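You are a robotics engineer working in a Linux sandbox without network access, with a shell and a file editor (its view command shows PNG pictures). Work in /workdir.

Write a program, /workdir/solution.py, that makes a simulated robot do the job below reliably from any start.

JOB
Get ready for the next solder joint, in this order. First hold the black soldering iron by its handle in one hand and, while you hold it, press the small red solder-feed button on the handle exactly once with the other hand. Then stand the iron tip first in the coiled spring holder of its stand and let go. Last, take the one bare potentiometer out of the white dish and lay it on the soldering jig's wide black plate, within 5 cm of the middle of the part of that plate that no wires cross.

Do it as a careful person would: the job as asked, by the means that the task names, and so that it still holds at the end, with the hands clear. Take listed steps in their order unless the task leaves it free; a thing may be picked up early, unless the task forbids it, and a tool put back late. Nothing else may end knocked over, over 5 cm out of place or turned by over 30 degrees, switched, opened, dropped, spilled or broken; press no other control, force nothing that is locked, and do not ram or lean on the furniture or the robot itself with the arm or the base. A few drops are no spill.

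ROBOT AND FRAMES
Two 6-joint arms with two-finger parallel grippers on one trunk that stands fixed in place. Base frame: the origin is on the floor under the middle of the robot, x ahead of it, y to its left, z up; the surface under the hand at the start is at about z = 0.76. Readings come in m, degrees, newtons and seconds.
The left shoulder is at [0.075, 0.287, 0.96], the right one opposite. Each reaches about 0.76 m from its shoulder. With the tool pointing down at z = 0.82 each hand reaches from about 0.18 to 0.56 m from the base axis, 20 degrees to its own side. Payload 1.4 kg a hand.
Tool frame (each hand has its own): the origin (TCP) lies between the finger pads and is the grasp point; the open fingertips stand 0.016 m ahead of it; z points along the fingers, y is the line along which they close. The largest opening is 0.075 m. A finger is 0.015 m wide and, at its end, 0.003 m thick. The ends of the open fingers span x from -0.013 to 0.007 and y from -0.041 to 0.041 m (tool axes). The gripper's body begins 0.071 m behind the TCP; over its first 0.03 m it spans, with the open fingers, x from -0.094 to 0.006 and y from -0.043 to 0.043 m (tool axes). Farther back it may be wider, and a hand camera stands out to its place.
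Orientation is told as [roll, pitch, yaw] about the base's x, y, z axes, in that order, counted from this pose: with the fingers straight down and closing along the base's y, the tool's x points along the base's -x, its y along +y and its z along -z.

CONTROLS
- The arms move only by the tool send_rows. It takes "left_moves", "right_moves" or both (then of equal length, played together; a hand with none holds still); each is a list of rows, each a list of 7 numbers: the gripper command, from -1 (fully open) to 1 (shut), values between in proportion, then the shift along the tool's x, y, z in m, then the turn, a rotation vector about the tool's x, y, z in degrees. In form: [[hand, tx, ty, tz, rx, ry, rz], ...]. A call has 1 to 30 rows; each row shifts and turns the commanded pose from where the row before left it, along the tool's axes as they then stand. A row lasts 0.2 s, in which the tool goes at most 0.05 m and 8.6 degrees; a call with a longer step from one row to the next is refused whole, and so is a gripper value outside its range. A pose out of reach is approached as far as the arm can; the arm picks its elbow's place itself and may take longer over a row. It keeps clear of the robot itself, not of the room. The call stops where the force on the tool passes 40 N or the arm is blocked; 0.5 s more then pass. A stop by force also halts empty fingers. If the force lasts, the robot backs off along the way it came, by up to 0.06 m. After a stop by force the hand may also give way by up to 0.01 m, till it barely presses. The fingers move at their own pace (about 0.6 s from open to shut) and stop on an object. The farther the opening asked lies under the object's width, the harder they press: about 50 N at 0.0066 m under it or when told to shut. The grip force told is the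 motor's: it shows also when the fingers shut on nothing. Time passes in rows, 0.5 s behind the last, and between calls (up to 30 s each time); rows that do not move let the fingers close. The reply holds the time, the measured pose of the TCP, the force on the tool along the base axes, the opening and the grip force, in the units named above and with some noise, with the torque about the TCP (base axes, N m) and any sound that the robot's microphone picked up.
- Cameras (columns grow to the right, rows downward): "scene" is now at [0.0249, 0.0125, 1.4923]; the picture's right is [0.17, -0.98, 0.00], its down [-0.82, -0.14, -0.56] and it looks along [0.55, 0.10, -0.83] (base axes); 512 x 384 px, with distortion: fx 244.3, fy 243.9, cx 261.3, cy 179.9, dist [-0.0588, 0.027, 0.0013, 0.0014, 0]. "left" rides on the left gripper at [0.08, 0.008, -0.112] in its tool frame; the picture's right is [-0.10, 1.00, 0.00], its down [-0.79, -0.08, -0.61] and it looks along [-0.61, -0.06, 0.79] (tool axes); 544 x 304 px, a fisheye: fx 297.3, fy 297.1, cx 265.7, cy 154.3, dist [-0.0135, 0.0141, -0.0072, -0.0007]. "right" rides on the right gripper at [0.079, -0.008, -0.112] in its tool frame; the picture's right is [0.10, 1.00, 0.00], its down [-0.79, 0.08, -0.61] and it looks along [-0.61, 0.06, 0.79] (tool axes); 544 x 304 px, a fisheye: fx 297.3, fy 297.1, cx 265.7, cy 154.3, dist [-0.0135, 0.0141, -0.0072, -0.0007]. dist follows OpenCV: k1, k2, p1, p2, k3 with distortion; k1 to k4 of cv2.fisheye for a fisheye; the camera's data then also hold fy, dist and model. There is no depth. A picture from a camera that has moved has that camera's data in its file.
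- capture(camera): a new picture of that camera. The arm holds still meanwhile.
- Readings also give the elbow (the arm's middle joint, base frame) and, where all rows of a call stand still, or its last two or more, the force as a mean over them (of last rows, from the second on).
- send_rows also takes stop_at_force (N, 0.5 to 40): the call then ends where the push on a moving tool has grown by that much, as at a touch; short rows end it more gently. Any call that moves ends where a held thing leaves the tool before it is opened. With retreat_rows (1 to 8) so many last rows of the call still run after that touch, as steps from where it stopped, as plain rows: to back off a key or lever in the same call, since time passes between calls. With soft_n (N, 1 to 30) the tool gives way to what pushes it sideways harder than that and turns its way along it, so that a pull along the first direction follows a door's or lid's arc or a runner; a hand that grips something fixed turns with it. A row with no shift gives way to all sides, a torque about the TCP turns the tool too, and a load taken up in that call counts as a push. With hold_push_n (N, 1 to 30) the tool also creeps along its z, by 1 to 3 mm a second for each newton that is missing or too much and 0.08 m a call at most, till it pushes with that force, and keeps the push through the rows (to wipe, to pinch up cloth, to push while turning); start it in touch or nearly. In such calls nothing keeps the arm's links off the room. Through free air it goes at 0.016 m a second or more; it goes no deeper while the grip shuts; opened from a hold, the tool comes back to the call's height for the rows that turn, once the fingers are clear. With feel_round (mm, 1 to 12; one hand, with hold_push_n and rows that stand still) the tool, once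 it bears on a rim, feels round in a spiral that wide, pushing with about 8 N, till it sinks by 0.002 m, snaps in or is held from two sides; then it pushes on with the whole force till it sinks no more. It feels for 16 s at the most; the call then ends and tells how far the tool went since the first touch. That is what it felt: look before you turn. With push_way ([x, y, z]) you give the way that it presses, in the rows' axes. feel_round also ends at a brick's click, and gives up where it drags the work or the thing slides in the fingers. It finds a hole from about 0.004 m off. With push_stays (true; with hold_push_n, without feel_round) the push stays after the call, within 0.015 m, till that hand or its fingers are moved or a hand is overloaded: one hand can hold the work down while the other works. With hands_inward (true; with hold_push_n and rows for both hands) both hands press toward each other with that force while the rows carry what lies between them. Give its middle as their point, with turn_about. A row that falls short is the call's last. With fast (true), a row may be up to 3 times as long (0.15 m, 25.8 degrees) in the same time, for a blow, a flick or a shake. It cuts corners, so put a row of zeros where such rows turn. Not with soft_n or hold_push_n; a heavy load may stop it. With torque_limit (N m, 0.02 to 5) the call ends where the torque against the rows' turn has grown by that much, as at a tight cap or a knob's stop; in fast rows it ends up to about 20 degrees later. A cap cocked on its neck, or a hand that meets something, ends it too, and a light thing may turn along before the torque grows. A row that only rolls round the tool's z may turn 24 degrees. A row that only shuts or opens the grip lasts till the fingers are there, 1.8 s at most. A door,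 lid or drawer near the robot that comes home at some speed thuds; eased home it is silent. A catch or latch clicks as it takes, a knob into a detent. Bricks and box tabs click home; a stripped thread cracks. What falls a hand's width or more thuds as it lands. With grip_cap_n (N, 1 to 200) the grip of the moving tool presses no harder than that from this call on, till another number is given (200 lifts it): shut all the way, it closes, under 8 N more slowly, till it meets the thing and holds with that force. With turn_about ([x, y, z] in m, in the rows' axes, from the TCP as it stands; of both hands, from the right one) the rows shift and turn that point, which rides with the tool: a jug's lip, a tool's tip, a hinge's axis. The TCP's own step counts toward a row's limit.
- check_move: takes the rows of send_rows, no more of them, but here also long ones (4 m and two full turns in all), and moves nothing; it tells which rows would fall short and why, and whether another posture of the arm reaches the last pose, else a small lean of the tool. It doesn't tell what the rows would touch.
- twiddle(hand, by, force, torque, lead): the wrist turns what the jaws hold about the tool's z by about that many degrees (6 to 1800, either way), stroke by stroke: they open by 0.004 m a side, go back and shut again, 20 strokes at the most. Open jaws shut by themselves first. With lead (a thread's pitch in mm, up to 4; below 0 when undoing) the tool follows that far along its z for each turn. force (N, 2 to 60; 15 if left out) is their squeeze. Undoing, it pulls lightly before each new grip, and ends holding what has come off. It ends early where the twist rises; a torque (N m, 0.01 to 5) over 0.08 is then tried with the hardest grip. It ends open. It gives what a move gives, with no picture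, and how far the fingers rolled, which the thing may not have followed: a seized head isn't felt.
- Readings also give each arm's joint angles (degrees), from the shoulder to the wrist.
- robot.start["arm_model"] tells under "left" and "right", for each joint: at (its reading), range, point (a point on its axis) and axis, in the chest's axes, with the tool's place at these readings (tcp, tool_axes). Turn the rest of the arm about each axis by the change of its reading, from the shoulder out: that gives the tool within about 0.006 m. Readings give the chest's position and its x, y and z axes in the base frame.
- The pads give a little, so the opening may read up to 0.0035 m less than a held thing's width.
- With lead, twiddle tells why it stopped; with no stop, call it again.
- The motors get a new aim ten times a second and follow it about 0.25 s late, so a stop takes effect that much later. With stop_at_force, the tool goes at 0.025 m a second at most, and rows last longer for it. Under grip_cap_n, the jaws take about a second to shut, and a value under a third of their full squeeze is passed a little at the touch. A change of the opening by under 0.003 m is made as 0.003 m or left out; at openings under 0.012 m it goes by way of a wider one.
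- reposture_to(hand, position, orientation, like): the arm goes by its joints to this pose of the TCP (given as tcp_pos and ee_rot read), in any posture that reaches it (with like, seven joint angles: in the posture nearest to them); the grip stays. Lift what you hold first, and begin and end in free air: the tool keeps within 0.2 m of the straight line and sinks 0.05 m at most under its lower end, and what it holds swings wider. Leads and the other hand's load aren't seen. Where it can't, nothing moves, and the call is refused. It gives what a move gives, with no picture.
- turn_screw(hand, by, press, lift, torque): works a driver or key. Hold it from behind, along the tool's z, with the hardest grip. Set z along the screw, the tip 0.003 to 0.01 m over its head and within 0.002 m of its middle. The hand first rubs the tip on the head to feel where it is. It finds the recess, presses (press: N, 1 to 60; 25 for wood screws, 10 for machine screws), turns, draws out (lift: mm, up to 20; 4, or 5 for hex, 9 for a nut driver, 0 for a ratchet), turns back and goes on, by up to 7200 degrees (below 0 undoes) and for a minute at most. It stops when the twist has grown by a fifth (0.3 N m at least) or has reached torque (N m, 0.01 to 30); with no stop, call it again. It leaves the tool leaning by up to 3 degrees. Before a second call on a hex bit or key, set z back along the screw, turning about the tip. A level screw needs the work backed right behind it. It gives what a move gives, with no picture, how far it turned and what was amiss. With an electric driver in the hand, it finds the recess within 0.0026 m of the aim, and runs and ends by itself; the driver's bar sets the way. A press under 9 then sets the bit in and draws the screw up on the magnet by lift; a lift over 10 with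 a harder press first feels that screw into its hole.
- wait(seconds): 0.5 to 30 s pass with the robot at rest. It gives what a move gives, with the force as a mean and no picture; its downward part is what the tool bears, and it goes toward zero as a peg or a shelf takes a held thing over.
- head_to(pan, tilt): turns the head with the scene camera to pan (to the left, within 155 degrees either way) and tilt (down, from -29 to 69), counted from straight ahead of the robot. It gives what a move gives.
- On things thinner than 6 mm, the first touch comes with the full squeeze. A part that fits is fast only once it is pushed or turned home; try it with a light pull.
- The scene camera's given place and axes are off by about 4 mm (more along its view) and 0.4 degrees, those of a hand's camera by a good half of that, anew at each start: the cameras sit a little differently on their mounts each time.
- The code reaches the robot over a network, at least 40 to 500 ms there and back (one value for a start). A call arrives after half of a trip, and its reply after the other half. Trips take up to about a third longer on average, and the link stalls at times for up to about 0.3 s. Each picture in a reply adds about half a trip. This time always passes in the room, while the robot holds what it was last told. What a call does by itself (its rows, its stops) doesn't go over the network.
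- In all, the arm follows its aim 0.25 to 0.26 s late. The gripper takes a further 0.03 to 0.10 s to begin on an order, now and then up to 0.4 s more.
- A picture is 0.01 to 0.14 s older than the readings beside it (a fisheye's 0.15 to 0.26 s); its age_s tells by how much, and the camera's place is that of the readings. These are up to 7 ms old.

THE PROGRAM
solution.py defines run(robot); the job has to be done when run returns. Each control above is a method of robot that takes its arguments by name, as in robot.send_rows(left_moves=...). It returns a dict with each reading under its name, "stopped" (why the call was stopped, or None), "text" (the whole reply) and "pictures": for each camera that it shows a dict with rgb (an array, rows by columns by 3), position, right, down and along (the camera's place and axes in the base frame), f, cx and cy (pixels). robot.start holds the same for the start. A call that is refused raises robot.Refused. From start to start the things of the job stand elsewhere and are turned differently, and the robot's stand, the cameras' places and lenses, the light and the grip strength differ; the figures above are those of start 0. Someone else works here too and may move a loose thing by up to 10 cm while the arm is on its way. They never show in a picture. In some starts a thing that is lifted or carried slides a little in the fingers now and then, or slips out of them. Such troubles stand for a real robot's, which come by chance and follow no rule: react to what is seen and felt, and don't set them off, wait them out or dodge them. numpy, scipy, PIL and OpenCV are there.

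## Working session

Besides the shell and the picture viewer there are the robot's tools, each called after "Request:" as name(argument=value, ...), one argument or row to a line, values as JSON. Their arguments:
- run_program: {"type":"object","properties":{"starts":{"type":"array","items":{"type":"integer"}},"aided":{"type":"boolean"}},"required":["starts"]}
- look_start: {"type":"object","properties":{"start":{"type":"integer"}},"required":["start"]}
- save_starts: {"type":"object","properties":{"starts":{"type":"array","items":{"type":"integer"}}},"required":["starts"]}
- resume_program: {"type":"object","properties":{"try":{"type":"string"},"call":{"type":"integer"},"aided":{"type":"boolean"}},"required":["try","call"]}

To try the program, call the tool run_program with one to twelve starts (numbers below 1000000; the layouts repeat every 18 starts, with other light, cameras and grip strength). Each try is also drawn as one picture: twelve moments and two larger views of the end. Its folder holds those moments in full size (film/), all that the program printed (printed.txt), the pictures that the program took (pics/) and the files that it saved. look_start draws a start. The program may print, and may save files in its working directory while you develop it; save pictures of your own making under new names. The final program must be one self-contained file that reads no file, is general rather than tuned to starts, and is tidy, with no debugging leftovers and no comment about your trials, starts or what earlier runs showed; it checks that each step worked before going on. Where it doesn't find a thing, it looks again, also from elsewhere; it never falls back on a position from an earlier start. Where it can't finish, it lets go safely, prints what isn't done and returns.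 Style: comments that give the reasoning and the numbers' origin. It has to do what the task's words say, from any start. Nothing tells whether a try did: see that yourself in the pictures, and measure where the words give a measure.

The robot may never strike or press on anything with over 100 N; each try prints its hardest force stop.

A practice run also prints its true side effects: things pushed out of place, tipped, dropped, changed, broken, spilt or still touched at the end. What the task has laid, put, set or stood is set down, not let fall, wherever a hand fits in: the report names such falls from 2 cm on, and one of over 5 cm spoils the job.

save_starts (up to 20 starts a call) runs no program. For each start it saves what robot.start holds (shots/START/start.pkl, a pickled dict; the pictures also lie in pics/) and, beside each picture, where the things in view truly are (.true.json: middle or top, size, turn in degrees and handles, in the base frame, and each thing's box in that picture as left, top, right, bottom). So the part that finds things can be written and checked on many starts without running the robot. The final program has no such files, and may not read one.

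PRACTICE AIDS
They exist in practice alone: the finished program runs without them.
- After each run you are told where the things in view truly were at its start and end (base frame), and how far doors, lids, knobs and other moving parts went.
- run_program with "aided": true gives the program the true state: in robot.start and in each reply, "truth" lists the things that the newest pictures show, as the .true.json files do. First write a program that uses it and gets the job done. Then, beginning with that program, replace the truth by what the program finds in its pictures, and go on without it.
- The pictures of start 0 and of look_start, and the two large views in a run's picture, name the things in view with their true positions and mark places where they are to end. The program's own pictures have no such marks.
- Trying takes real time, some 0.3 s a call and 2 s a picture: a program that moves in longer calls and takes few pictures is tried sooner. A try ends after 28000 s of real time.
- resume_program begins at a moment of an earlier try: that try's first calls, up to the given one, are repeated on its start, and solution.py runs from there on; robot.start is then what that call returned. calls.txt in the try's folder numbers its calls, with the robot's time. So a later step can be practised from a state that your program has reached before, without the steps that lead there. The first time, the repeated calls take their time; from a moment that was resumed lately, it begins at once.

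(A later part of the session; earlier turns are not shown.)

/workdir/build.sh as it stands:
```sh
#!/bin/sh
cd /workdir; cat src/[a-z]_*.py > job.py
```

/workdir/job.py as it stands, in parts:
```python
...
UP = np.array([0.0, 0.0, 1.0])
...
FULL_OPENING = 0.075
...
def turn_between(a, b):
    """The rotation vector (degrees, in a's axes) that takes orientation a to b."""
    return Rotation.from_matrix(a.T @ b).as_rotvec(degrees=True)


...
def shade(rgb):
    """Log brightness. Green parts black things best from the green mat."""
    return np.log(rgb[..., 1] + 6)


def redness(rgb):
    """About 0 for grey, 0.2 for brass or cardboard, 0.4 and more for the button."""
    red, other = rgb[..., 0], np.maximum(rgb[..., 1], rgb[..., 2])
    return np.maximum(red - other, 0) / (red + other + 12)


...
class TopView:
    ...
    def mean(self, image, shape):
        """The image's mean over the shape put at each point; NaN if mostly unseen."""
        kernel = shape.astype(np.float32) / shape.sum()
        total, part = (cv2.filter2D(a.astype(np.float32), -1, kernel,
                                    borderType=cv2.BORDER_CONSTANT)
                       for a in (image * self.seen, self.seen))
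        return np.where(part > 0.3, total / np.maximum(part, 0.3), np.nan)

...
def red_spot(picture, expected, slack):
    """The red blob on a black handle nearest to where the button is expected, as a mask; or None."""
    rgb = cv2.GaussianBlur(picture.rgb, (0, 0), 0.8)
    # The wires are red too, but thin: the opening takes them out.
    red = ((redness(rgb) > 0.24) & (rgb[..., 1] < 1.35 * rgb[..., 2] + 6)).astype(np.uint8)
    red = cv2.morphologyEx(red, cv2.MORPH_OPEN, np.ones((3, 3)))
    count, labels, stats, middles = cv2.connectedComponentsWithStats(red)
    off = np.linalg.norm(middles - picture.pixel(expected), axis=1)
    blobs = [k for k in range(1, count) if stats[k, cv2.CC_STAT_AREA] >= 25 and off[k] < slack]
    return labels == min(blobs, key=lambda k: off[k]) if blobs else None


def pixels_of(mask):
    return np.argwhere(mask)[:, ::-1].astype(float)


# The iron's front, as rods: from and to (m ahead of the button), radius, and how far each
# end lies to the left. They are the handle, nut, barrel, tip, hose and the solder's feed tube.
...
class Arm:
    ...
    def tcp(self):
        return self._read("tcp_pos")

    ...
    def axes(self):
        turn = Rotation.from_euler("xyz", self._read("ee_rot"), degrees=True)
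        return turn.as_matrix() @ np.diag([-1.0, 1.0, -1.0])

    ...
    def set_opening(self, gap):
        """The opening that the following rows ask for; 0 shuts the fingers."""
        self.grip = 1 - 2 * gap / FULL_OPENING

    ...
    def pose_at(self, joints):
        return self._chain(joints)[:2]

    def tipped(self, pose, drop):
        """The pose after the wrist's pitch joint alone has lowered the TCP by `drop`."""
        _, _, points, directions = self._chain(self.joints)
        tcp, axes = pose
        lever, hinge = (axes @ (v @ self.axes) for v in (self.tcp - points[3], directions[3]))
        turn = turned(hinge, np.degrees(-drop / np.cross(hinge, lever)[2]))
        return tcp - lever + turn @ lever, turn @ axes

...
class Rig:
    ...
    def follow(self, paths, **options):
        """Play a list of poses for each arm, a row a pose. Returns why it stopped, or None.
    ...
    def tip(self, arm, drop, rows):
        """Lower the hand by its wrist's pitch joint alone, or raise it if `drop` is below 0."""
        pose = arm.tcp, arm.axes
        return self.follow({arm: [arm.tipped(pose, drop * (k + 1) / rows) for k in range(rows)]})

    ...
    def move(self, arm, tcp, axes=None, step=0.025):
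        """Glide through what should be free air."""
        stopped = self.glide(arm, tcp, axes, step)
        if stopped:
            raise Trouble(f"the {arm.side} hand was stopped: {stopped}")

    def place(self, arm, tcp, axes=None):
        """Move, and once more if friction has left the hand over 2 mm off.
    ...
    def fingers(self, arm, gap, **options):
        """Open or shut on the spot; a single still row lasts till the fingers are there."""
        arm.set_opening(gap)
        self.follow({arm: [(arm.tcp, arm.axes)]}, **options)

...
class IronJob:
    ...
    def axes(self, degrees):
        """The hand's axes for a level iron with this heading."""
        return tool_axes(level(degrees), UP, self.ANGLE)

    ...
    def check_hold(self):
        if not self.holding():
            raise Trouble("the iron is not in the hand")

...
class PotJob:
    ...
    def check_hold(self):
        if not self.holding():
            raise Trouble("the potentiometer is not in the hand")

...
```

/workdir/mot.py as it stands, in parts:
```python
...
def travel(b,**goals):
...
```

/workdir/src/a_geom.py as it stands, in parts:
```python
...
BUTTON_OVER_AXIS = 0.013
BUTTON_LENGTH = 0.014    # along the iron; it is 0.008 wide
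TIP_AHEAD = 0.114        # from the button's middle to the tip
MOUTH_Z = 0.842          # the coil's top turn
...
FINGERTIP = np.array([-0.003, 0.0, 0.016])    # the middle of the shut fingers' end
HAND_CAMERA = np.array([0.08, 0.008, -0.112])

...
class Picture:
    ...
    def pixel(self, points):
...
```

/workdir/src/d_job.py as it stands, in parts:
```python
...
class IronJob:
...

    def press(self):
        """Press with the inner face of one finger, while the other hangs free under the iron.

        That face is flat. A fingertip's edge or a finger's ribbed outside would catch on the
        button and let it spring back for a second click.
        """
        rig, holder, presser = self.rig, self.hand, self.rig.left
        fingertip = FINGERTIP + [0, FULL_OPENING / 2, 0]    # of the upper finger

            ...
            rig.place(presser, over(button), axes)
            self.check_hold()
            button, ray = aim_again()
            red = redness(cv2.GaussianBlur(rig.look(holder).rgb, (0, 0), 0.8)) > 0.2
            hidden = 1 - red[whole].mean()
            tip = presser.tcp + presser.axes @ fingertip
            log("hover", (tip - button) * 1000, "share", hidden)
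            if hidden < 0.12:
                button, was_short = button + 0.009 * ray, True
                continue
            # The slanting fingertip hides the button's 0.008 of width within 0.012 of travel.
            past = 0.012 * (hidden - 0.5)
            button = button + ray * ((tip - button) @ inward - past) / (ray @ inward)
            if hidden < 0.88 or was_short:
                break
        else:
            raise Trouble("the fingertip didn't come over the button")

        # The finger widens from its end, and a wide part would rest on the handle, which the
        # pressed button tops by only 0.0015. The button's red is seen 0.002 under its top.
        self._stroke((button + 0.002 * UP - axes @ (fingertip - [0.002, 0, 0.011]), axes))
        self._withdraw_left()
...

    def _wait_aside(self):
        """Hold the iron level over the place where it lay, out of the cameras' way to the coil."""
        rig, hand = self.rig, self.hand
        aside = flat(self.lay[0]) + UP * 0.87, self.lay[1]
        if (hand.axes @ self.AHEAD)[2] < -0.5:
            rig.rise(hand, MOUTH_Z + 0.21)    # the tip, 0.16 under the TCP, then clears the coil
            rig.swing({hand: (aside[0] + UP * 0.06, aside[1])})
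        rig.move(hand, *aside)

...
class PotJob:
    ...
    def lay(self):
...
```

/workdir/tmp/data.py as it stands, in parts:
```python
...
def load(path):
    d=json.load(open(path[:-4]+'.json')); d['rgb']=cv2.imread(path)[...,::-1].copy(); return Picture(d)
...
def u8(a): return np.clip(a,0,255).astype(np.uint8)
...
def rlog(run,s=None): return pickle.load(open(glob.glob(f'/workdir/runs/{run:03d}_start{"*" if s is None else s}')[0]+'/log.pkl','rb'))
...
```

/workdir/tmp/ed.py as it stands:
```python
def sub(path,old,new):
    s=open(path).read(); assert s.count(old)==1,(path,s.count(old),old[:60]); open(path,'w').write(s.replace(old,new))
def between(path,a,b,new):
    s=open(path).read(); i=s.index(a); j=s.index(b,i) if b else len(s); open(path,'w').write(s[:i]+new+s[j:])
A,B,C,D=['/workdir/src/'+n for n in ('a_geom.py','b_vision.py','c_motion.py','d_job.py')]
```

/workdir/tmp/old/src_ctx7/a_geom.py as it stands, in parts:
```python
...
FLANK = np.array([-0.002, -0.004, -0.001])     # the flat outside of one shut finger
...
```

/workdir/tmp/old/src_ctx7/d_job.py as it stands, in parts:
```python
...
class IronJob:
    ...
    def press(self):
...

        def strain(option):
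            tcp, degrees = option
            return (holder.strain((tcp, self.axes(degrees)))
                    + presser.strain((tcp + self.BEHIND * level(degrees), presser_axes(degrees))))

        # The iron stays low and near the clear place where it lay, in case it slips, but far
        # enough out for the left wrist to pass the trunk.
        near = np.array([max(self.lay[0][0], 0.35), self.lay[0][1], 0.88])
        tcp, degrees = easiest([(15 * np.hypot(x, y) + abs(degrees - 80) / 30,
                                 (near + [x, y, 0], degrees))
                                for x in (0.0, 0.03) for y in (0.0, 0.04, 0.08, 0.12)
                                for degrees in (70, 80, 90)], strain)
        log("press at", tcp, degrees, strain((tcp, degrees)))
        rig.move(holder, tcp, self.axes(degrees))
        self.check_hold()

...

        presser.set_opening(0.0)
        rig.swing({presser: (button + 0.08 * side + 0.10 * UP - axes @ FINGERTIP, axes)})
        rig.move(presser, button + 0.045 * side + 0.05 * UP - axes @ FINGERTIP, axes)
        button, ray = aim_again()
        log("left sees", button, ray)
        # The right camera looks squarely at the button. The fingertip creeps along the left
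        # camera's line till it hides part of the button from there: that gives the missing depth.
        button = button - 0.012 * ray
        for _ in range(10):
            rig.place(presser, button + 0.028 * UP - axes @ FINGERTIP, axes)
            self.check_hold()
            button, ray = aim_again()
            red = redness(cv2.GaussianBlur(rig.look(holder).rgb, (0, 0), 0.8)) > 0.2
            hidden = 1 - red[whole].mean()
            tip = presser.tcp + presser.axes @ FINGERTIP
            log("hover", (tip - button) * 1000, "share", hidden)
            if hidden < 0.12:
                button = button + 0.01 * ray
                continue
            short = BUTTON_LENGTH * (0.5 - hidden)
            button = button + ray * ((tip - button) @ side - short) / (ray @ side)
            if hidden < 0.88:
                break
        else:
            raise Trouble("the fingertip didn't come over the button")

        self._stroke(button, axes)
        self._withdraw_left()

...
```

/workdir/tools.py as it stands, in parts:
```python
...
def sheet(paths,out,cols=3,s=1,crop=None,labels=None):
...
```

```bash
cd /workdir
for s in 22 43 39; do echo == $s; grep -E 'press at|in hand|left sees|hover \[|joints|before grip|gap' runs/033_start$s/dev.txt | cut -c1-170 | head -9; done; cd tmp; cat > vl3.py <<'EOF'
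from data import *
A=[];lab=[]
for s,idx in ((22,(14,63,64)),(43,(11,16,17)),(39,(11,17,18))):
    M=rlog(33,s)
    for i in idx:
        e=M[i]; A.append(u8((e['pic']['rgb']/255.)**0.6*300)); lab.append(f"{s} {i} {e['cam']} {e['tag']}")
sheet(A,'a.png',3,1,None,lab)
EOF
python vl3.py
```

```text
== 22
[c29 p8 t25.6] before grip 0.04721 0.001434
[c30 p8 t26.9] gap 0.0244
[c32 p8 t29.1] press at [ 0.4367 -0.277   0.92  ] 80 0
[c36 p10 t32.2] in hand [0.0475 0.0032 0.0013] button [ 0.449  -0.2325  0.9295]
[c42 p12 t42.5] left sees [ 0.4573 -0.2233  0.9106] [ 0.5978 -0.792  -0.1239]
[c50 p14 t56.0] press at [ 0.4367 -0.277   0.92  ] 80 0
[c54 p16 t58.0] in hand [0.0478 0.0031 0.0013] button [ 0.448  -0.2315  0.9297]
[c60 p18 t68.3] left sees [ 0.4561 -0.2227  0.9106] [ 0.5977 -0.7933 -0.1158]
[c68 p20 t82.0] press at [ 0.4367 -0.277   0.92  ] 80 0
== 43
[c27 p7 t28.4] before grip 0.04528 -0.003114
[c28 p7 t30.3] gap 0.0246
[c30 p7 t32.8] press at [ 0.4375 -0.2304  0.92  ] 80 0
[c34 p9 t35.8] in hand [0.046  0.0038 0.001 ] button [ 0.4508 -0.1867  0.9299]
[c40 p11 t46.8] left sees [ 0.4308 -0.1969  0.9249] [ 0.4658 -0.8823 -0.0674]
[c47 p15 t52.4] hover [-2.8754 -2.664  37.0312] share 0.4965
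[c47 p15 t52.4] joints [ 65.9  55.7  99.4 -65.6 124.2 -90.4] [-0.2 21.3 94.5 62.  80.5 99.5]
== 39
[c29 p8 t24.6] before grip 0.04806 -0.004138
[c30 p8 t25.7] gap 0.0248
[c32 p8 t27.8] press at [ 0.3724 -0.3171  0.92  ] 80 0
[c36 p10 t30.5] in hand [0.0496 0.0032 0.0016] button [ 0.3847 -0.2708  0.9283]
[c42 p12 t40.8] left sees [ 0.3793 -0.2742  0.9352] [ 0.5311 -0.8472  0.0095]
[c50 p16 t46.0] hover [ 1.3374  0.4317 27.0408] share 0.5954
[c50 p16 t46.0] joints [ 74.7  62.4  80.2 -52.7 132.8 -90.4] [-16.3  10.9 108.   61.7  80.7  83.2]
```

View /workdir/tmp/a.png

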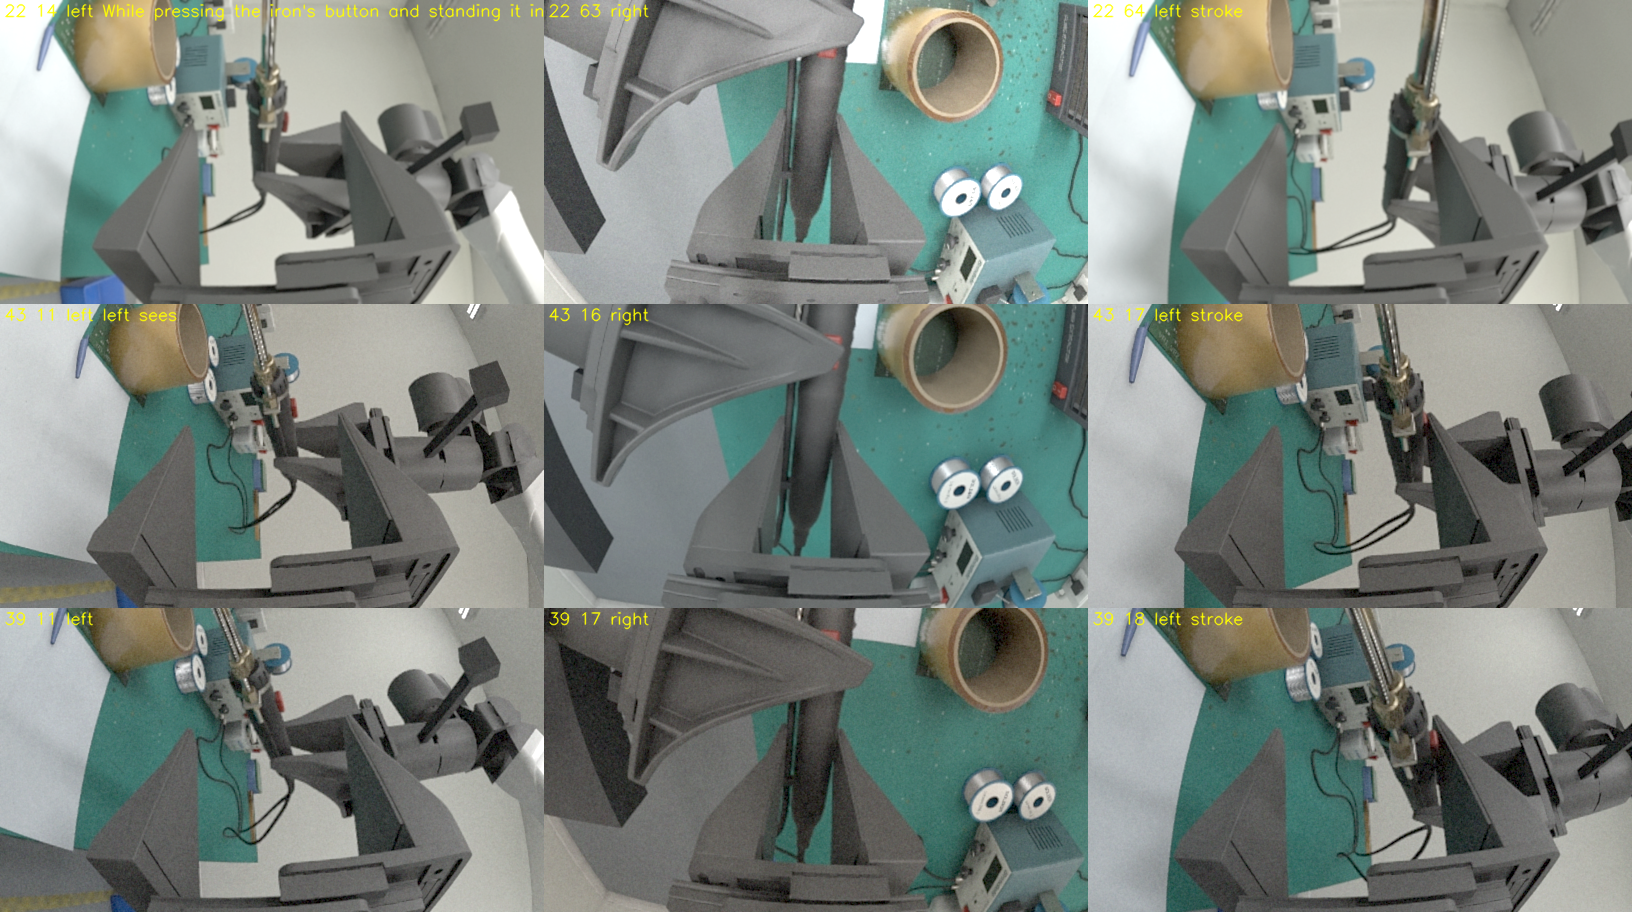

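```bash
cd /workdir && cp -r src tmp/old/src_033 && cd tmp && cat > p2.py <<'EOF'
from ed import *
old=open('/workdir/tmp/old/src_ctx7/d_job.py').read()
press=old[old.index('    def press(self):'):old.index('    def _wait_aside(self):')]
between(D,'    def press(self):','    def _wait_aside(self):',press)
sub(D,'self.lay[0][1], 0.88])','self.lay[0][1], 0.91])')
sub(D,'''        button = button - 0.012 * ray
''','''        button, was_short = button - 0.012 * ray, False
''')
sub(D,'''                button = button + 0.01 * ray
''','''                button, was_short = button + 0.009 * ray, True
''')
sub(D,'''            short = BUTTON_LENGTH * (0.5 - hidden)
''','''            # The slanting fingertip hides the button's 0.008 of width within 0.012 of travel.
            short = 0.012 * (0.5 - hidden)
''')
sub(D,'if hidden < 0.88:','if hidden < 0.88 or was_short:')
sub(A,'''HAND_CAMERA =''','''FLANK = np.array([-0.006, -0.005, -0.005])    # the outside of one shut finger
HAND_CAMERA =''')
sub(A,'''BUTTON_LENGTH = 0.014    # along the iron; it is 0.008 wide
''','')
between(B,'''    off = np.linalg.norm(middles - picture''','\n\ndef pixels_of','''    off = np.linalg.norm(middles - picture.pixel(expected), axis=1)
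    dark = shade(rgb) < np.percentile(shade(rgb), 95) - 0.7
    for k in 1 + np.argsort(off[1:]):
        blob = np.uint8(labels == k)
        rim = cv2.dilate(blob, np.ones((11, 11))) > cv2.dilate(blob, np.ones((5, 5)))
        # The soldering station's switch is red as well, but sits on a pale panel.
        if off[k] < slack and stats[k, cv2.CC_STAT_AREA] >= 25 and dark[rim].mean() > 0.4:
            return blob > 0
    return None
''')
EOF
python p2.py && cd .. && ./build.sh && cd tmp && cat > chk2.py <<'EOF'
from data import *
import glob
# darkness of the rim round the true button and round other red blobs
tb=[];ob=[]
for run in (27,33):
  for d in sorted(glob.glob(f'/workdir/runs/{run:03d}_start*')):
    M=pickle.load(open(d+'/log.pkl','rb')); n=0; T_=[];O_=[]
    for e in M:
        if e['cam']=='scene' or e['tag'] not in('left sees','in hand','before grip','upright',''): continue
        b=[t for t in e['truth'] if t['name']=='solder feed button']
        if not b or b[0]['centre'][2]>0.95: continue
        box=b[0]['box']; c=np.array([box[0]+box[2],box[1]+box[3]])/2
        rgb=cv2.GaussianBlur(np.float32(e['pic']['rgb']),(0,0),0.8)
        red = ((redness(rgb) > 0.24) & (rgb[..., 1] < 1.35 * rgb[..., 2] + 6)).astype(np.uint8)
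        red = cv2.morphologyEx(red, cv2.MORPH_OPEN, np.ones((3, 3)))
        count, labels, stats, middles = cv2.connectedComponentsWithStats(red)
        dark = shade(rgb) < np.percentile(shade(rgb), 95) - 0.7
        for k in range(1,count):
            o=np.linalg.norm(middles[k]-c)
            if stats[k,4]<25 or o>130: continue
            blob = np.uint8(labels == k); rim = cv2.dilate(blob, np.ones((11, 11))) > cv2.dilate(blob, np.ones((5, 5)))
            (T_ if o<14 else O_).append((e['cam'][0],round(dark[rim].mean(),2),int(o)))
    print(d[-11:],'true min',[min([x[1] for x in T_ if x[0]==c],default=None) for c in 'lr'],'others',sorted(set(O_),key=lambda x:-x[1])[:3])
EOF
python chk2.py | sed 's/np.float64//g'
```

```text
Traceback (most recent call last):
  File "/workdir/tmp/chk2.py", line 12, in <module>
    box=b[0]['box']; c=np.array([box[0]+box[2],box[1]+box[3]])/2
        ~~~~^^^^^^^
KeyError: 'box'
```

```bash
cd /workdir/tmp && python -c "
from data import *
M=rlog(27,47); print([t for t in M[11]['truth'] if 'button' in t['name']])"
```

```text
[{'name': 'solder feed button', 'centre': [0.353, -0.169, 0.886], 'handles': [[0.353, -0.169, 0.888]], 'moves': 'slides', 'axis': [0.03, 0.0, -1.0], 'now': -0.0, 'shut_open': [0.0, 0.002]}]
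```

```bash
cd /workdir/tmp && sed -i "s/box=b\[0\]\['box'\]; c=.*/c=Picture(e['pic']).pixel(np.array(b[0]['centre']))/; s/(T_ if o<14 else O_).append((e\['cam'\]\[0\],round(dark\[rim\].mean(),2),int(o)))/R.append((e['cam'][0],round(float(dark[rim].mean()),2),int(o),int(stats[k,4])))/; s/        for k in range(1,count):/        R=[]\n        for k in range(1,count):/" chk2.py && python - <<'EOF'
s=open('/workdir/tmp/chk2.py').read()
s=s.replace("    print(d[-11:]","        R.sort(key=lambda r:-r[3]); T_+=R[:1]; O_+=R[1:]\n    print(d[-11:]")
open('/workdir/tmp/chk2.py','w').write(s)
EOF
python chk2.py
```

```text
027_start22 true min [0.71, 0.97] others []
027_start25 true min [0.94, 0.98] others [('l', 1.0, 107, 29), ('l', 0.79, 129, 41), ('l', 0.77, 129, 38)]
027_start32 true min [0.87, 0.99] others [('l', 0.89, 5, 30), ('l', 0.79, 5, 30), ('l', 0.32, 78, 46)]
027_start37 true min [0.7, 0.56] others [('l', 0.37, 85, 29), ('l', 0.35, 81, 34), ('l', 0.33, 81, 29)]
027_start39 true min [0.64, 1.0] others [('l', 0.62, 121, 45), ('l', 0.56, 121, 47), ('l', 0.54, 112, 34)]
027_start41 true min [0.97, 0.71] others [('l', 0.32, 113, 40), ('l', 0.31, 113, 34), ('l', 0.28, 87, 39)]
027_start43 true min [1.0, 0.98] others []
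027_start44 true min [1.0, 0.86] others [('l', 0.4, 95, 27), ('l', 0.4, 93, 26), ('l', 0.38, 95, 28)]
027_start47 true min [1.0, 0.6] others [('l', 0.79, 104, 42), ('l', 0.78, 106, 37), ('l', 0.73, 106, 41)]
/027_start5 true min [1.0, 1.0] others [('l', 0.72, 100, 30), ('l', 0.71, 101, 40), ('l', 0.7, 84, 33)]
027_start50 true min [1.0, 1.0] others [('l', 0.86, 72, 36), ('l', 0.83, 75, 36), ('l', 0.82, 79, 48)]
027_start52 true min [1.0, 1.0] others [('l', 0.7, 99, 44), ('l', 0.7, 100, 39), ('l', 0.64, 100, 41)]
033_start22 true min [0.19, 0.53] others [('l', 0.62, 46, 25), ('l', 0.31, 70, 27), ('l', 0.29, 67, 26)]
033_start25 true min [0.51, 0.38] others [('l', 0.82, 39, 37), ('l', 0.79, 39, 26)]
033_start32 true min [0.42, 0.52] others [('l', 0.74, 5, 33), ('l', 0.34, 43, 50), ('l', 0.33, 43, 48)]
033_start37 true min [0.27, 0.44] others [('l', 0.71, 5, 33), ('l', 0.66, 5, 33), ('l', 0.52, 20, 33)]
033_start39 true min [0.42, 0.44] others []
033_start41 true min [0.43, 0.5] others [('l', 0.49, 30, 40), ('l', 0.42, 30, 40)]
033_start43 true min [0.44, 0.29] others [('l', 0.85, 28, 34), ('l', 0.79, 28, 36), ('l', 0.45, 34, 38)]
033_start44 true min [0.45, 0.6] others [('l', 0.43, 93, 27), ('l', 0.42, 93, 27), ('l', 0.4, 99, 31)]
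033_start47 true min [0.45, 0.27] others [('l', 0.58, 37, 32), ('l', 0.53, 38, 37)]
/033_start5 true min [0.45, 0.62] others [('l', 0.77, 29, 33), ('l', 0.77, 28, 30)]
033_start50 true min [0.43, 0.38] others [('l', 0.8, 44, 37), ('l', 0.79, 43, 30), ('l', 0.76, 64, 43)]
033_start52 true min [0.44, 0.62] others [('l', 0.87, 27, 34), ('l', 0.8, 27, 40), ('l', 0.8, 29, 45)]
```

```bash
cd /workdir/tmp && cat > p3.py <<'EOF'
from ed import *
between(B,'def red_spot(','\n\ndef pixels_of','''def red_spot(picture, expected, slack):
    """The button's pixels, at most `slack` from where it is expected, as a mask; or None."""
    rgb = cv2.GaussianBlur(picture.rgb, (0, 0), 0.8)
    # The wires are red too, but thin: the opening takes them out.
    red = ((redness(rgb) > 0.24) & (rgb[..., 1] < 1.35 * rgb[..., 2] + 6)).astype(np.uint8)
    red = cv2.morphologyEx(red, cv2.MORPH_OPEN, np.ones((3, 3)))
    _, labels, stats, middles = cv2.connectedComponentsWithStats(red)
    near = np.linalg.norm(middles - picture.pixel(expected), axis=1) < slack
    # The red switches on the bench are farther off, and so look smaller than the button.
    areas = np.r_[0, (stats[:, cv2.CC_STAT_AREA] * near)[1:]]
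    return labels == areas.argmax() if areas.max() >= 25 else None
''')
EOF
python p3.py && cd .. && ./build.sh && cat > tmp/lab.py <<'EOF'

# press lab: appended to the wrapper
_run=run
from job import *
run=_run
class Lab(IronJob):
    def _stroke(self, button, axes):
        rig, presser, holder = self.rig, self.rig.left, self.hand
        rel=(button-holder.tcp)@holder.axes; home=holder.tcp,holder.axes; q=holder.joints
        def j5(d):
            a=holder.pose_at(q); b=holder.pose_at(q+[0,0,0,0,d,0]); return home[0]+b[0]-a[0], b[1]@a[1].T@home[1]
        up=1 if (j5(1)[0]+j5(1)[1]@rel-button)[2]>0 else -1
        job.log('joints',presser.joints,holder.joints,up)
        PAD=np.array([-0.006,0.0375,0.004])
        def state():
            r=rig.robot.capture(camera='right'); return [t['now'] for t in r['truth'] if t['name']=='solder feed button']
        def touch(point,dz): return holder.tcp+holder.axes@rel+dz*UP-axes@point,axes
        def line(arm,goal,n):
            w=turn_between(arm.axes,goal[1]); return [(arm.tcp+(goal[0]-arm.tcp)*(k+1)/n, arm.axes@Rotation.from_rotvec(w*(k+1)/n,degrees=True).as_matrix()) for k in range(n)]
        def hover(point,dz,gap):
            c0=rig.clicks
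            rig.follow({presser:line(presser,presser.tipped(touch(point,dz),-0.022),4),holder:[j5(-3*up),j5(-3*up),j5(-1*up),j5(0.7*up)]})
            t=touch(point,dz)
            for _ in range(3):
                d=presser.tcp[2]-t[0][2]-gap
                if d<0.002: break
                rig.tip(presser,d,3)
            self.check_hold()
            return t,((presser.tcp-t[0])*1000).round(1),rig.clicks-c0
        def report(name,t,off,c0,act,back):
            z0=holder.tcp; l0=presser.tcp; c1=rig.clicks; t0=rig.reading['clock']; act(); c2=rig.clicks; z1=holder.tcp; l1=presser.tcp; t1=rig.reading['clock']; g=presser.gap
            now=state(); back(); c3=rig.clicks
            job.log('S',name,'clicks',c0,c2-c1,c3-c2,now,'off',off,'right',((z1-z0)*1000).round(1),'left',((l1-l0)*1000).round(1),round(t1-t0,1),g)
        for k in range(9):
            t,off,c0=hover(FLANK,0.005,0.012); h=presser.tcp[2]-t[0][2]
            if k%2==0: report('A1',t,off,c0,lambda:rig.tip(presser,h+0.016,10),lambda:rig.tip(presser,-h-0.02,3))
            else: report('A2',t,off,c0,lambda:rig.fingers(presser,min(2*(h+0.010),0.075)),lambda:rig.fingers(presser,0.0))
        rig.move(presser,touch(FLANK,0.03)[0]-0.05*axes[:,2],axes)
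        presser.set_opening(FULL_OPENING)
        rig.move(presser,touch(PAD,0.028)[0]-0.045*axes[:,2],axes)
        rig.place(presser,touch(PAD,0.028)[0],axes)
        for k in range(10):
            t,off,c0=hover(PAD,0.004,0.011); h=presser.tcp[2]-t[0][2]; gap=max(FULL_OPENING-2*(h+0.010),0.03)
            report('B1' if k%2==0 else 'B2',t,off,c0,lambda:rig.fingers(presser,gap,grip_cap_n=7 if k%2==0 else 200),lambda:rig.fingers(presser,FULL_OPENING))
        raise SystemExit
job.IronJob=Lab
def run(robot):
    try: _run(robot)
    except SystemExit: pass
EOF
cat tmp/wrapper.py tmp/lab.py > solution.py && python -c "import solution" && grep -n "def press" -A 30 job.py | head -50
```

```text
948:    def press(self):
949-        rig, holder, presser = self.rig, self.hand, self.rig.left
950-
951:        def presser_side(degrees):
952-            """From the iron's left, 68 degrees off its tip, which is easy for both wrists."""
953-            return level(degrees + 68)
954-
955:        def presser_axes(degrees):
956-            """Shut fingers across the iron, one flank down, the camera toward the tip.
957-
958-            A fingertip's edge would dig into the button and catch on it; the flat flank doesn't.
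959-            It slopes by 11 degrees, so it is nearly level when the fingers dip by 17.
960-            """
961-            side = presser_side(degrees)
962-            return tool_axes(-side * np.cos(np.radians(17)) - UP * np.sin(np.radians(17)),
963-                             np.cross(side, UP), 0)
964-
965-        def strain(option):
966-            tcp, degrees = option
967-            return (holder.strain((tcp, self.axes(degrees)))
968-                    + presser.strain((tcp + self.BEHIND * level(degrees), presser_axes(degrees))))
969-
970-        # The iron stays low and near the clear place where it lay, in case it slips, but far
971-        # enough out for the left wrist to pass the trunk.
972-        near = np.array([max(self.lay[0][0], 0.35), self.lay[0][1], 0.91])
973-        tcp, degrees = easiest([(15 * np.hypot(x, y) + abs(degrees - 80) / 30,
974-                                 (near + [x, y, 0], degrees))
975-                                for x in (0.0, 0.03) for y in (0.0, 0.04, 0.08, 0.12)
976-                                for degrees in (70, 80, 90)], strain)
977-        log("press at", tcp, degrees, strain((tcp, degrees)))
978-        rig.move(holder, tcp, self.axes(degrees))
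979-        self.check_hold()
980-
981-        whole, in_hand = self._button_in_hand()
982-        button = holder.tcp + holder.axes @ in_hand
983-        side, axes = presser_side(degrees), presser_axes(degrees)
984-        log("in hand", in_hand, "button", button)
985-
```

Request:
run_program(
  starts=[32,22,41,5,44,39,43,37,50,52,36,49],
  aided=true,
)

```text
start 32: the program ran to its end; ended at 191 s after 172 calls; force stops 0; side effects: iron is still touched; picture: runs/034_start32/film.png
truly, at the start (base frame, m): soldering iron middle [0.4, -0.199, 0.771], turned 109.0 degrees; solder feed button middle [0.403, -0.197, 0.782], slid to -0.0 (shut 0.0, open 0.002); spring holder top [0.614, -0.116, 0.777], turned -90.0 degrees; jig-held potentiometer middle [0.57, 0.286, 0.773], turned -90.0 degrees; black jig plate top [0.43, 0.095, 0.779], turned -95.0 degrees; jig-held potentiometer middle [0.395, 0.048, 0.772], turned -95.0 degrees; potentiometer shaft middle [0.394, 0.036, 0.77], turned to 150.0 degrees (shut 0.0, open 300.0); jig-held potentiometer middle [0.411, 0.046, 0.772], turned -95.0 degrees; lead plug middle [0.427, 0.156, 0.763], turned to -0.1 degrees (shut 0.0, open 100.0); jig-held potentiometer middle [0.426, 0.045, 0.772], turned -95.0 degrees; short paper sheet middle [0.437, -0.158, 0.76], its own corners [[0.361, -0.076, 0.76], [0.347, -0.216, 0.76], [0.511, -0.234, 0.76], [0.529, -0.106, 0.76]], 100% lying open; jig-held potentiometer middle [0.442, 0.044, 0.772], turned -95.0 degrees; wire lead middle [0.416, 0.255, 0.762], turned 95.0 degrees; jig-held potentiometer middle [0.457, 0.042, 0.772], turned -95.0 degrees; soldering jig middle [0.469, 0.046, 0.77], turned -95.0 degrees; jig-held potentiometer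 middle [0.473, 0.041, 0.772], turned -95.0 degrees
truly, at the end (base frame, m): soldering iron middle [0.428, -0.196, 0.9], turned 80.0 degrees; solder feed button middle [0.432, -0.196, 0.912], slid to -0.0 (shut 0.0, open 0.002); spring holder top [0.614, -0.116, 0.777], turned -90.0 degrees; short paper sheet middle [0.437, -0.158, 0.76], its own corners [[0.361, -0.076, 0.76], [0.347, -0.216, 0.76], [0.511, -0.234, 0.76], [0.529, -0.106, 0.76]], 100% lying open; pen cap middle [0.507, -0.152, 0.763], turned 94.0 degrees; packing tape roll middle [0.563, -0.224, 0.797], turned -90.0 degrees; circuit board middle [0.567, -0.214, 0.761], turned -97.0 degrees; lower paper sheet middle [0.478, -0.045, 0.76], its own corners [[0.376, 0.062, 0.76], [0.355, -0.128, 0.761], [0.58, -0.154, 0.76], [0.6, 0.039, 0.76]], 100% lying open; tip sponge middle [0.586, -0.067, 0.769]; iron stand middle [0.613, -0.095, 0.804], turned -132.0 degrees; spare solder spool middle [0.62, -0.395, 0.775], turned -90.0 degrees; soldering jig middle [0.469, 0.046, 0.77], turned -95.0 degrees; rubber band middle [0.599, 0.019, 0.761]; upper paper sheet middle [0.522, 0.067, 0.76], its own corners [[0.383, 0.18, 0.76], [0.371, -0.009, 0.76], [0.666, -0.061, 0.76], [0.668, 0.156, 0.76]], 100% lying open; heat dial middle [0.62, -0.466, 0.795], turned to 162.0 degrees (shut 0.0, open 270.0); iron cable middle [0.466, -0.547, 0.797]
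truly, parts that move: solder feed button slides from 0 (shut) to 2 (open) mm: -0 at the start, -0 to 2 on the way, -0 at the end; potentiometer shaft turns from 0 (shut) to 300 (open) degrees: 150 at the start, 150 to 150 on the way, 150 at the end; lead plug turns from 0 (shut) to 100 (open) degrees: -0.1 at the start, -0.1 to -0.1 on the way, -0.1 at the end; lead plug turns from 0 (shut) to 100 (open) degrees: -0 at the start, -0 to -0 on the way, -0 at the end; lead plug turns from 0 (shut) to 100 (open) degrees: -0 at the start, -0 to -0 on the way, -0 at the end; lead wire turns from 0 (shut) to 100 (open) degrees: 0 at the start, 0 to 0 on the way, 0 at the end; lead plug turns from 0 (shut) to 100 (open) degrees: -0 at the start, -0 to -0 on the way, -0 at the end; lead wire turns from 0 (shut) to 100 (open) degrees: -0 at the start, -0 to -0 on the way, -0 at the end

start 22: the program ran to its end; ended at 192 s after 182 calls; force stops 0; side effects: iron is still touched; picture: runs/034_start22/film.png
truly, at the start (base frame, m): soldering iron middle [0.421, -0.235, 0.771], turned 110.0 degrees; solder feed button middle [0.424, -0.233, 0.782], slid to -0.0 (shut 0.0, open 0.002); spring holder top [0.614, -0.166, 0.777], turned -90.0 degrees; jig-held potentiometer middle [0.57, 0.236, 0.773], turned -90.0 degrees; black jig plate top [0.43, 0.045, 0.779], turned -95.0 degrees; jig-held potentiometer middle [0.395, -0.002, 0.772], turned -95.0 degrees; jig-held potentiometer middle [0.411, -0.004, 0.772], turned -95.0 degrees; short paper sheet middle [0.437, -0.208, 0.76], its own corners [[0.361, -0.126, 0.76], [0.347, -0.266, 0.76], [0.511, -0.284, 0.76], [0.529, -0.156, 0.76]], 100% lying open; lead plug middle [0.427, 0.106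, 0.763], turned to -0.1 degrees (shut 0.0, open 100.0); jig-held potentiometer middle [0.426, -0.005, 0.772], turned -95.0 degrees; jig-held potentiometer middle [0.442, -0.006, 0.772], turned -95.0 degrees; jig-held potentiometer middle [0.457, -0.008, 0.772], turned -95.0 degrees; soldering jig middle [0.469, -0.004, 0.77], turned -95.0 degrees; jig-held potentiometer middle [0.473, -0.009, 0.772], turned -95.0 degrees; pen cap middle [0.507, -0.202, 0.763], turned 95.0 degrees; lead wire middle [0.505, 0.022, 0.78], turned to -0.7 degrees (shut 0.0, open 100.0)
truly, at the end (base frame, m): soldering iron middle [0.446, -0.234, 0.908], turned 80.0 degrees; solder feed button middle [0.449, -0.233, 0.919], slid to -0.0 (shut 0.0, open 0.002); spring holder top [0.614, -0.166, 0.777], turned -90.0 degrees; short paper sheet middle [0.437, -0.208, 0.76], its own corners [[0.36, -0.126, 0.76], [0.347, -0.267, 0.76], [0.511, -0.284, 0.76], [0.529, -0.156, 0.76]], 100% lying open; pen cap middle [0.507, -0.202, 0.763], turned 94.0 degrees; packing tape roll middle [0.563, -0.274, 0.797], turned -90.0 degrees; lower paper sheet middle [0.478, -0.095, 0.76], its own corners [[0.376, 0.012, 0.76], [0.355, -0.178, 0.761], [0.58, -0.204, 0.76], [0.6, -0.011, 0.76]], 100% lying open; circuit board middle [0.567, -0.264, 0.761], turned -97.0 degrees; tip sponge middle [0.586, -0.117, 0.769]; iron stand middle [0.613, -0.145, 0.804], turned -132.0 degrees; potentiometer shaft middle [0.456, -0.02, 0.77], turned to 150.0 degrees (shut 0.0, open 300.0); potentiometer shaft middle [0.472, -0.021, 0.77], turned to 150.0 degrees (shut 0.0, open 300.0); potentiometer shaft middle [0.441, -0.019, 0.77], turned to 150.0 degrees (shut 0.0, open 300.0); potentiometer shaft middle [0.487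, -0.023, 0.77], turned to 150.0 degrees (shut 0.0, open 300.0); potentiometer shaft middle [0.425, -0.017, 0.77], turned to 150.0 degrees (shut 0.0, open 300.0); potentiometer shaft middle [0.503, -0.023, 0.771], turned to 150.0 degrees (shut 0.0, open 300.0)
truly, parts that move: solder feed button slides from 0 (shut) to 2 (open) mm: -0 at the start, -0 to 1.9 on the way, -0 at the end; lead plug turns from 0 (shut) to 100 (open) degrees: -0.1 at the start, -0.1 to -0 on the way, -0 at the end; lead wire turns from 0 (shut) to 100 (open) degrees: -0.7 at the start, -0.7 to -0.7 on the way, -0.7 at the end; lead plug turns from 0 (shut) to 100 (open) degrees: -0 at the start, -0 to -0 on the way, -0 at the end; lead plug turns from 0 (shut) to 100 (open) degrees: -0 at the start, -0 to -0 on the way, -0 at the end; lead plug turns from 0 (shut) to 100 (open) degrees: -0 at the start, -0 to -0 on the way, -0 at the end; lead plug turns from 0 (shut) to 100 (open) degrees: -0 at the start, -0 to -0 on the way, -0 at the end; lead wire turns from 0 (shut) to 100 (open) degrees: -0 at the start, -0 to -0 on the way, -0 at the end

start 41: the program ran to its end; ended at 186 s after 161 calls; force stops 0; side effects: iron is still touched; picture: runs/034_start41/film.png
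truly, at the start (base frame, m): soldering iron middle [0.443, -0.255, 0.771], turned 105.0 degrees; spring holder top [0.664, -0.166, 0.777], turned -90.0 degrees; jig-held potentiometer middle [0.62, 0.236, 0.773], turned -90.0 degrees; black jig plate top [0.48, 0.045, 0.779], turned -95.0 degrees; jig-held potentiometer middle [0.445, -0.002, 0.772], turned -95.0 degrees; jig-held potentiometer middle [0.461, -0.004, 0.772], turned -95.0 degrees; jig-held potentiometer middle [0.476, -0.005, 0.772], turned -95.0 degrees; jig-held potentiometer middle [0.492, -0.006, 0.772], turned -95.0 degrees; jig-held potentiometer middle [0.508, -0.008, 0.772], turned -95.0 degrees; soldering jig middle [0.519, -0.004, 0.77], turned -95.0 degrees; jig-held potentiometer middle [0.523, -0.009, 0.772], turned -95.0 degrees; jig-held potentiometer middle [0.539, -0.01, 0.772], turned -95.0 degrees; lead plug middle [0.557, 0.113, 0.777], turned to 0.0 degrees (shut 0.0, open 100.0); lead wire middle [0.555, 0.022, 0.78], turned to -0.7 degrees (shut 0.0, open 100.0); iron cable middle [0.529, -0.608, 0.764]; solder feed tube middle [0.517, -0.641, 0.764]
truly, at the end (base frame, m): soldering iron middle [0.473, -0.257, 0.908], turned 70.0 degrees; solder feed button middle [0.477, -0.258, 0.92], slid to -0.0 (shut 0.0, open 0.002); spring holder top [0.664, -0.166, 0.777], turned -90.0 degrees; black jig plate top [0.48, 0.045, 0.779], turned -95.0 degrees; short paper sheet middle [0.487, -0.208, 0.76], its own corners [[0.411, -0.126, 0.76], [0.397, -0.266, 0.76], [0.561, -0.284, 0.76], [0.579, -0.156, 0.76]], 100% lying open; pen cap middle [0.557, -0.202, 0.763], turned 95.0 degrees; packing tape roll middle [0.613, -0.274, 0.797], turned -90.0 degrees; circuit board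 middle [0.617, -0.264, 0.761], turned -97.0 degrees; lower paper sheet middle [0.528, -0.095, 0.76], its own corners [[0.426, 0.012, 0.76], [0.405, -0.178, 0.761], [0.63, -0.204, 0.76], [0.65, -0.011, 0.76]], 100% lying open; tip sponge middle [0.636, -0.118, 0.769]; iron stand middle [0.663, -0.145, 0.804], turned -132.0 degrees; spare solder spool middle [0.67, -0.445, 0.775], turned -90.0 degrees; soldering jig middle [0.519, -0.004, 0.77], turned -95.0 degrees; upper paper sheet middle [0.572, 0.017, 0.76], its own corners [[0.433, 0.13, 0.76], [0.421, -0.059, 0.76], [0.716, -0.111, 0.76], [0.718, 0.106, 0.76]], 100% lying open; heat dial middle [0.67, -0.516, 0.795], turned to 162.0 degrees (shut 0.0, open 270.0); iron cable middle [0.505, -0.6, 0.796]
truly, parts that move: lead plug turns from 0 (shut) to 100 (open) degrees: 0 at the start, 0 to 0 on the way, 0 at the end; lead wire turns from 0 (shut) to 100 (open) degrees: -0.7 at the start, -0.7 to -0.7 on the way, -0.7 at the end; lead plug turns from 0 (shut) to 100 (open) degrees: -0 at the start, -0 to -0 on the way, -0 at the end; lead plug turns from 0 (shut) to 100 (open) degrees: -0 at the start, -0 to -0 on the way, -0 at the end; lead plug turns from 0 (shut) to 100 (open) degrees: -0 at the start, -0 to -0 on the way, -0 at the end; lead plug turns from 0 (shut) to 100 (open) degrees: -0 at the start, -0 to -0 on the way, -0 at the end; lead plug turns from 0 (shut) to 100 (open) degrees: 0 at the start, 0 to 0 on the way, 0 at the end; lead plug turns from 0 (shut) to 100 (open) degrees: -0 at the start, -0 to -0 on the way, -0 at the end

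start 5: the program ran to its end; ended at 179 s after 159 calls; force stops 0; side effects: iron is still touched; picture: runs/034_start5/film.png
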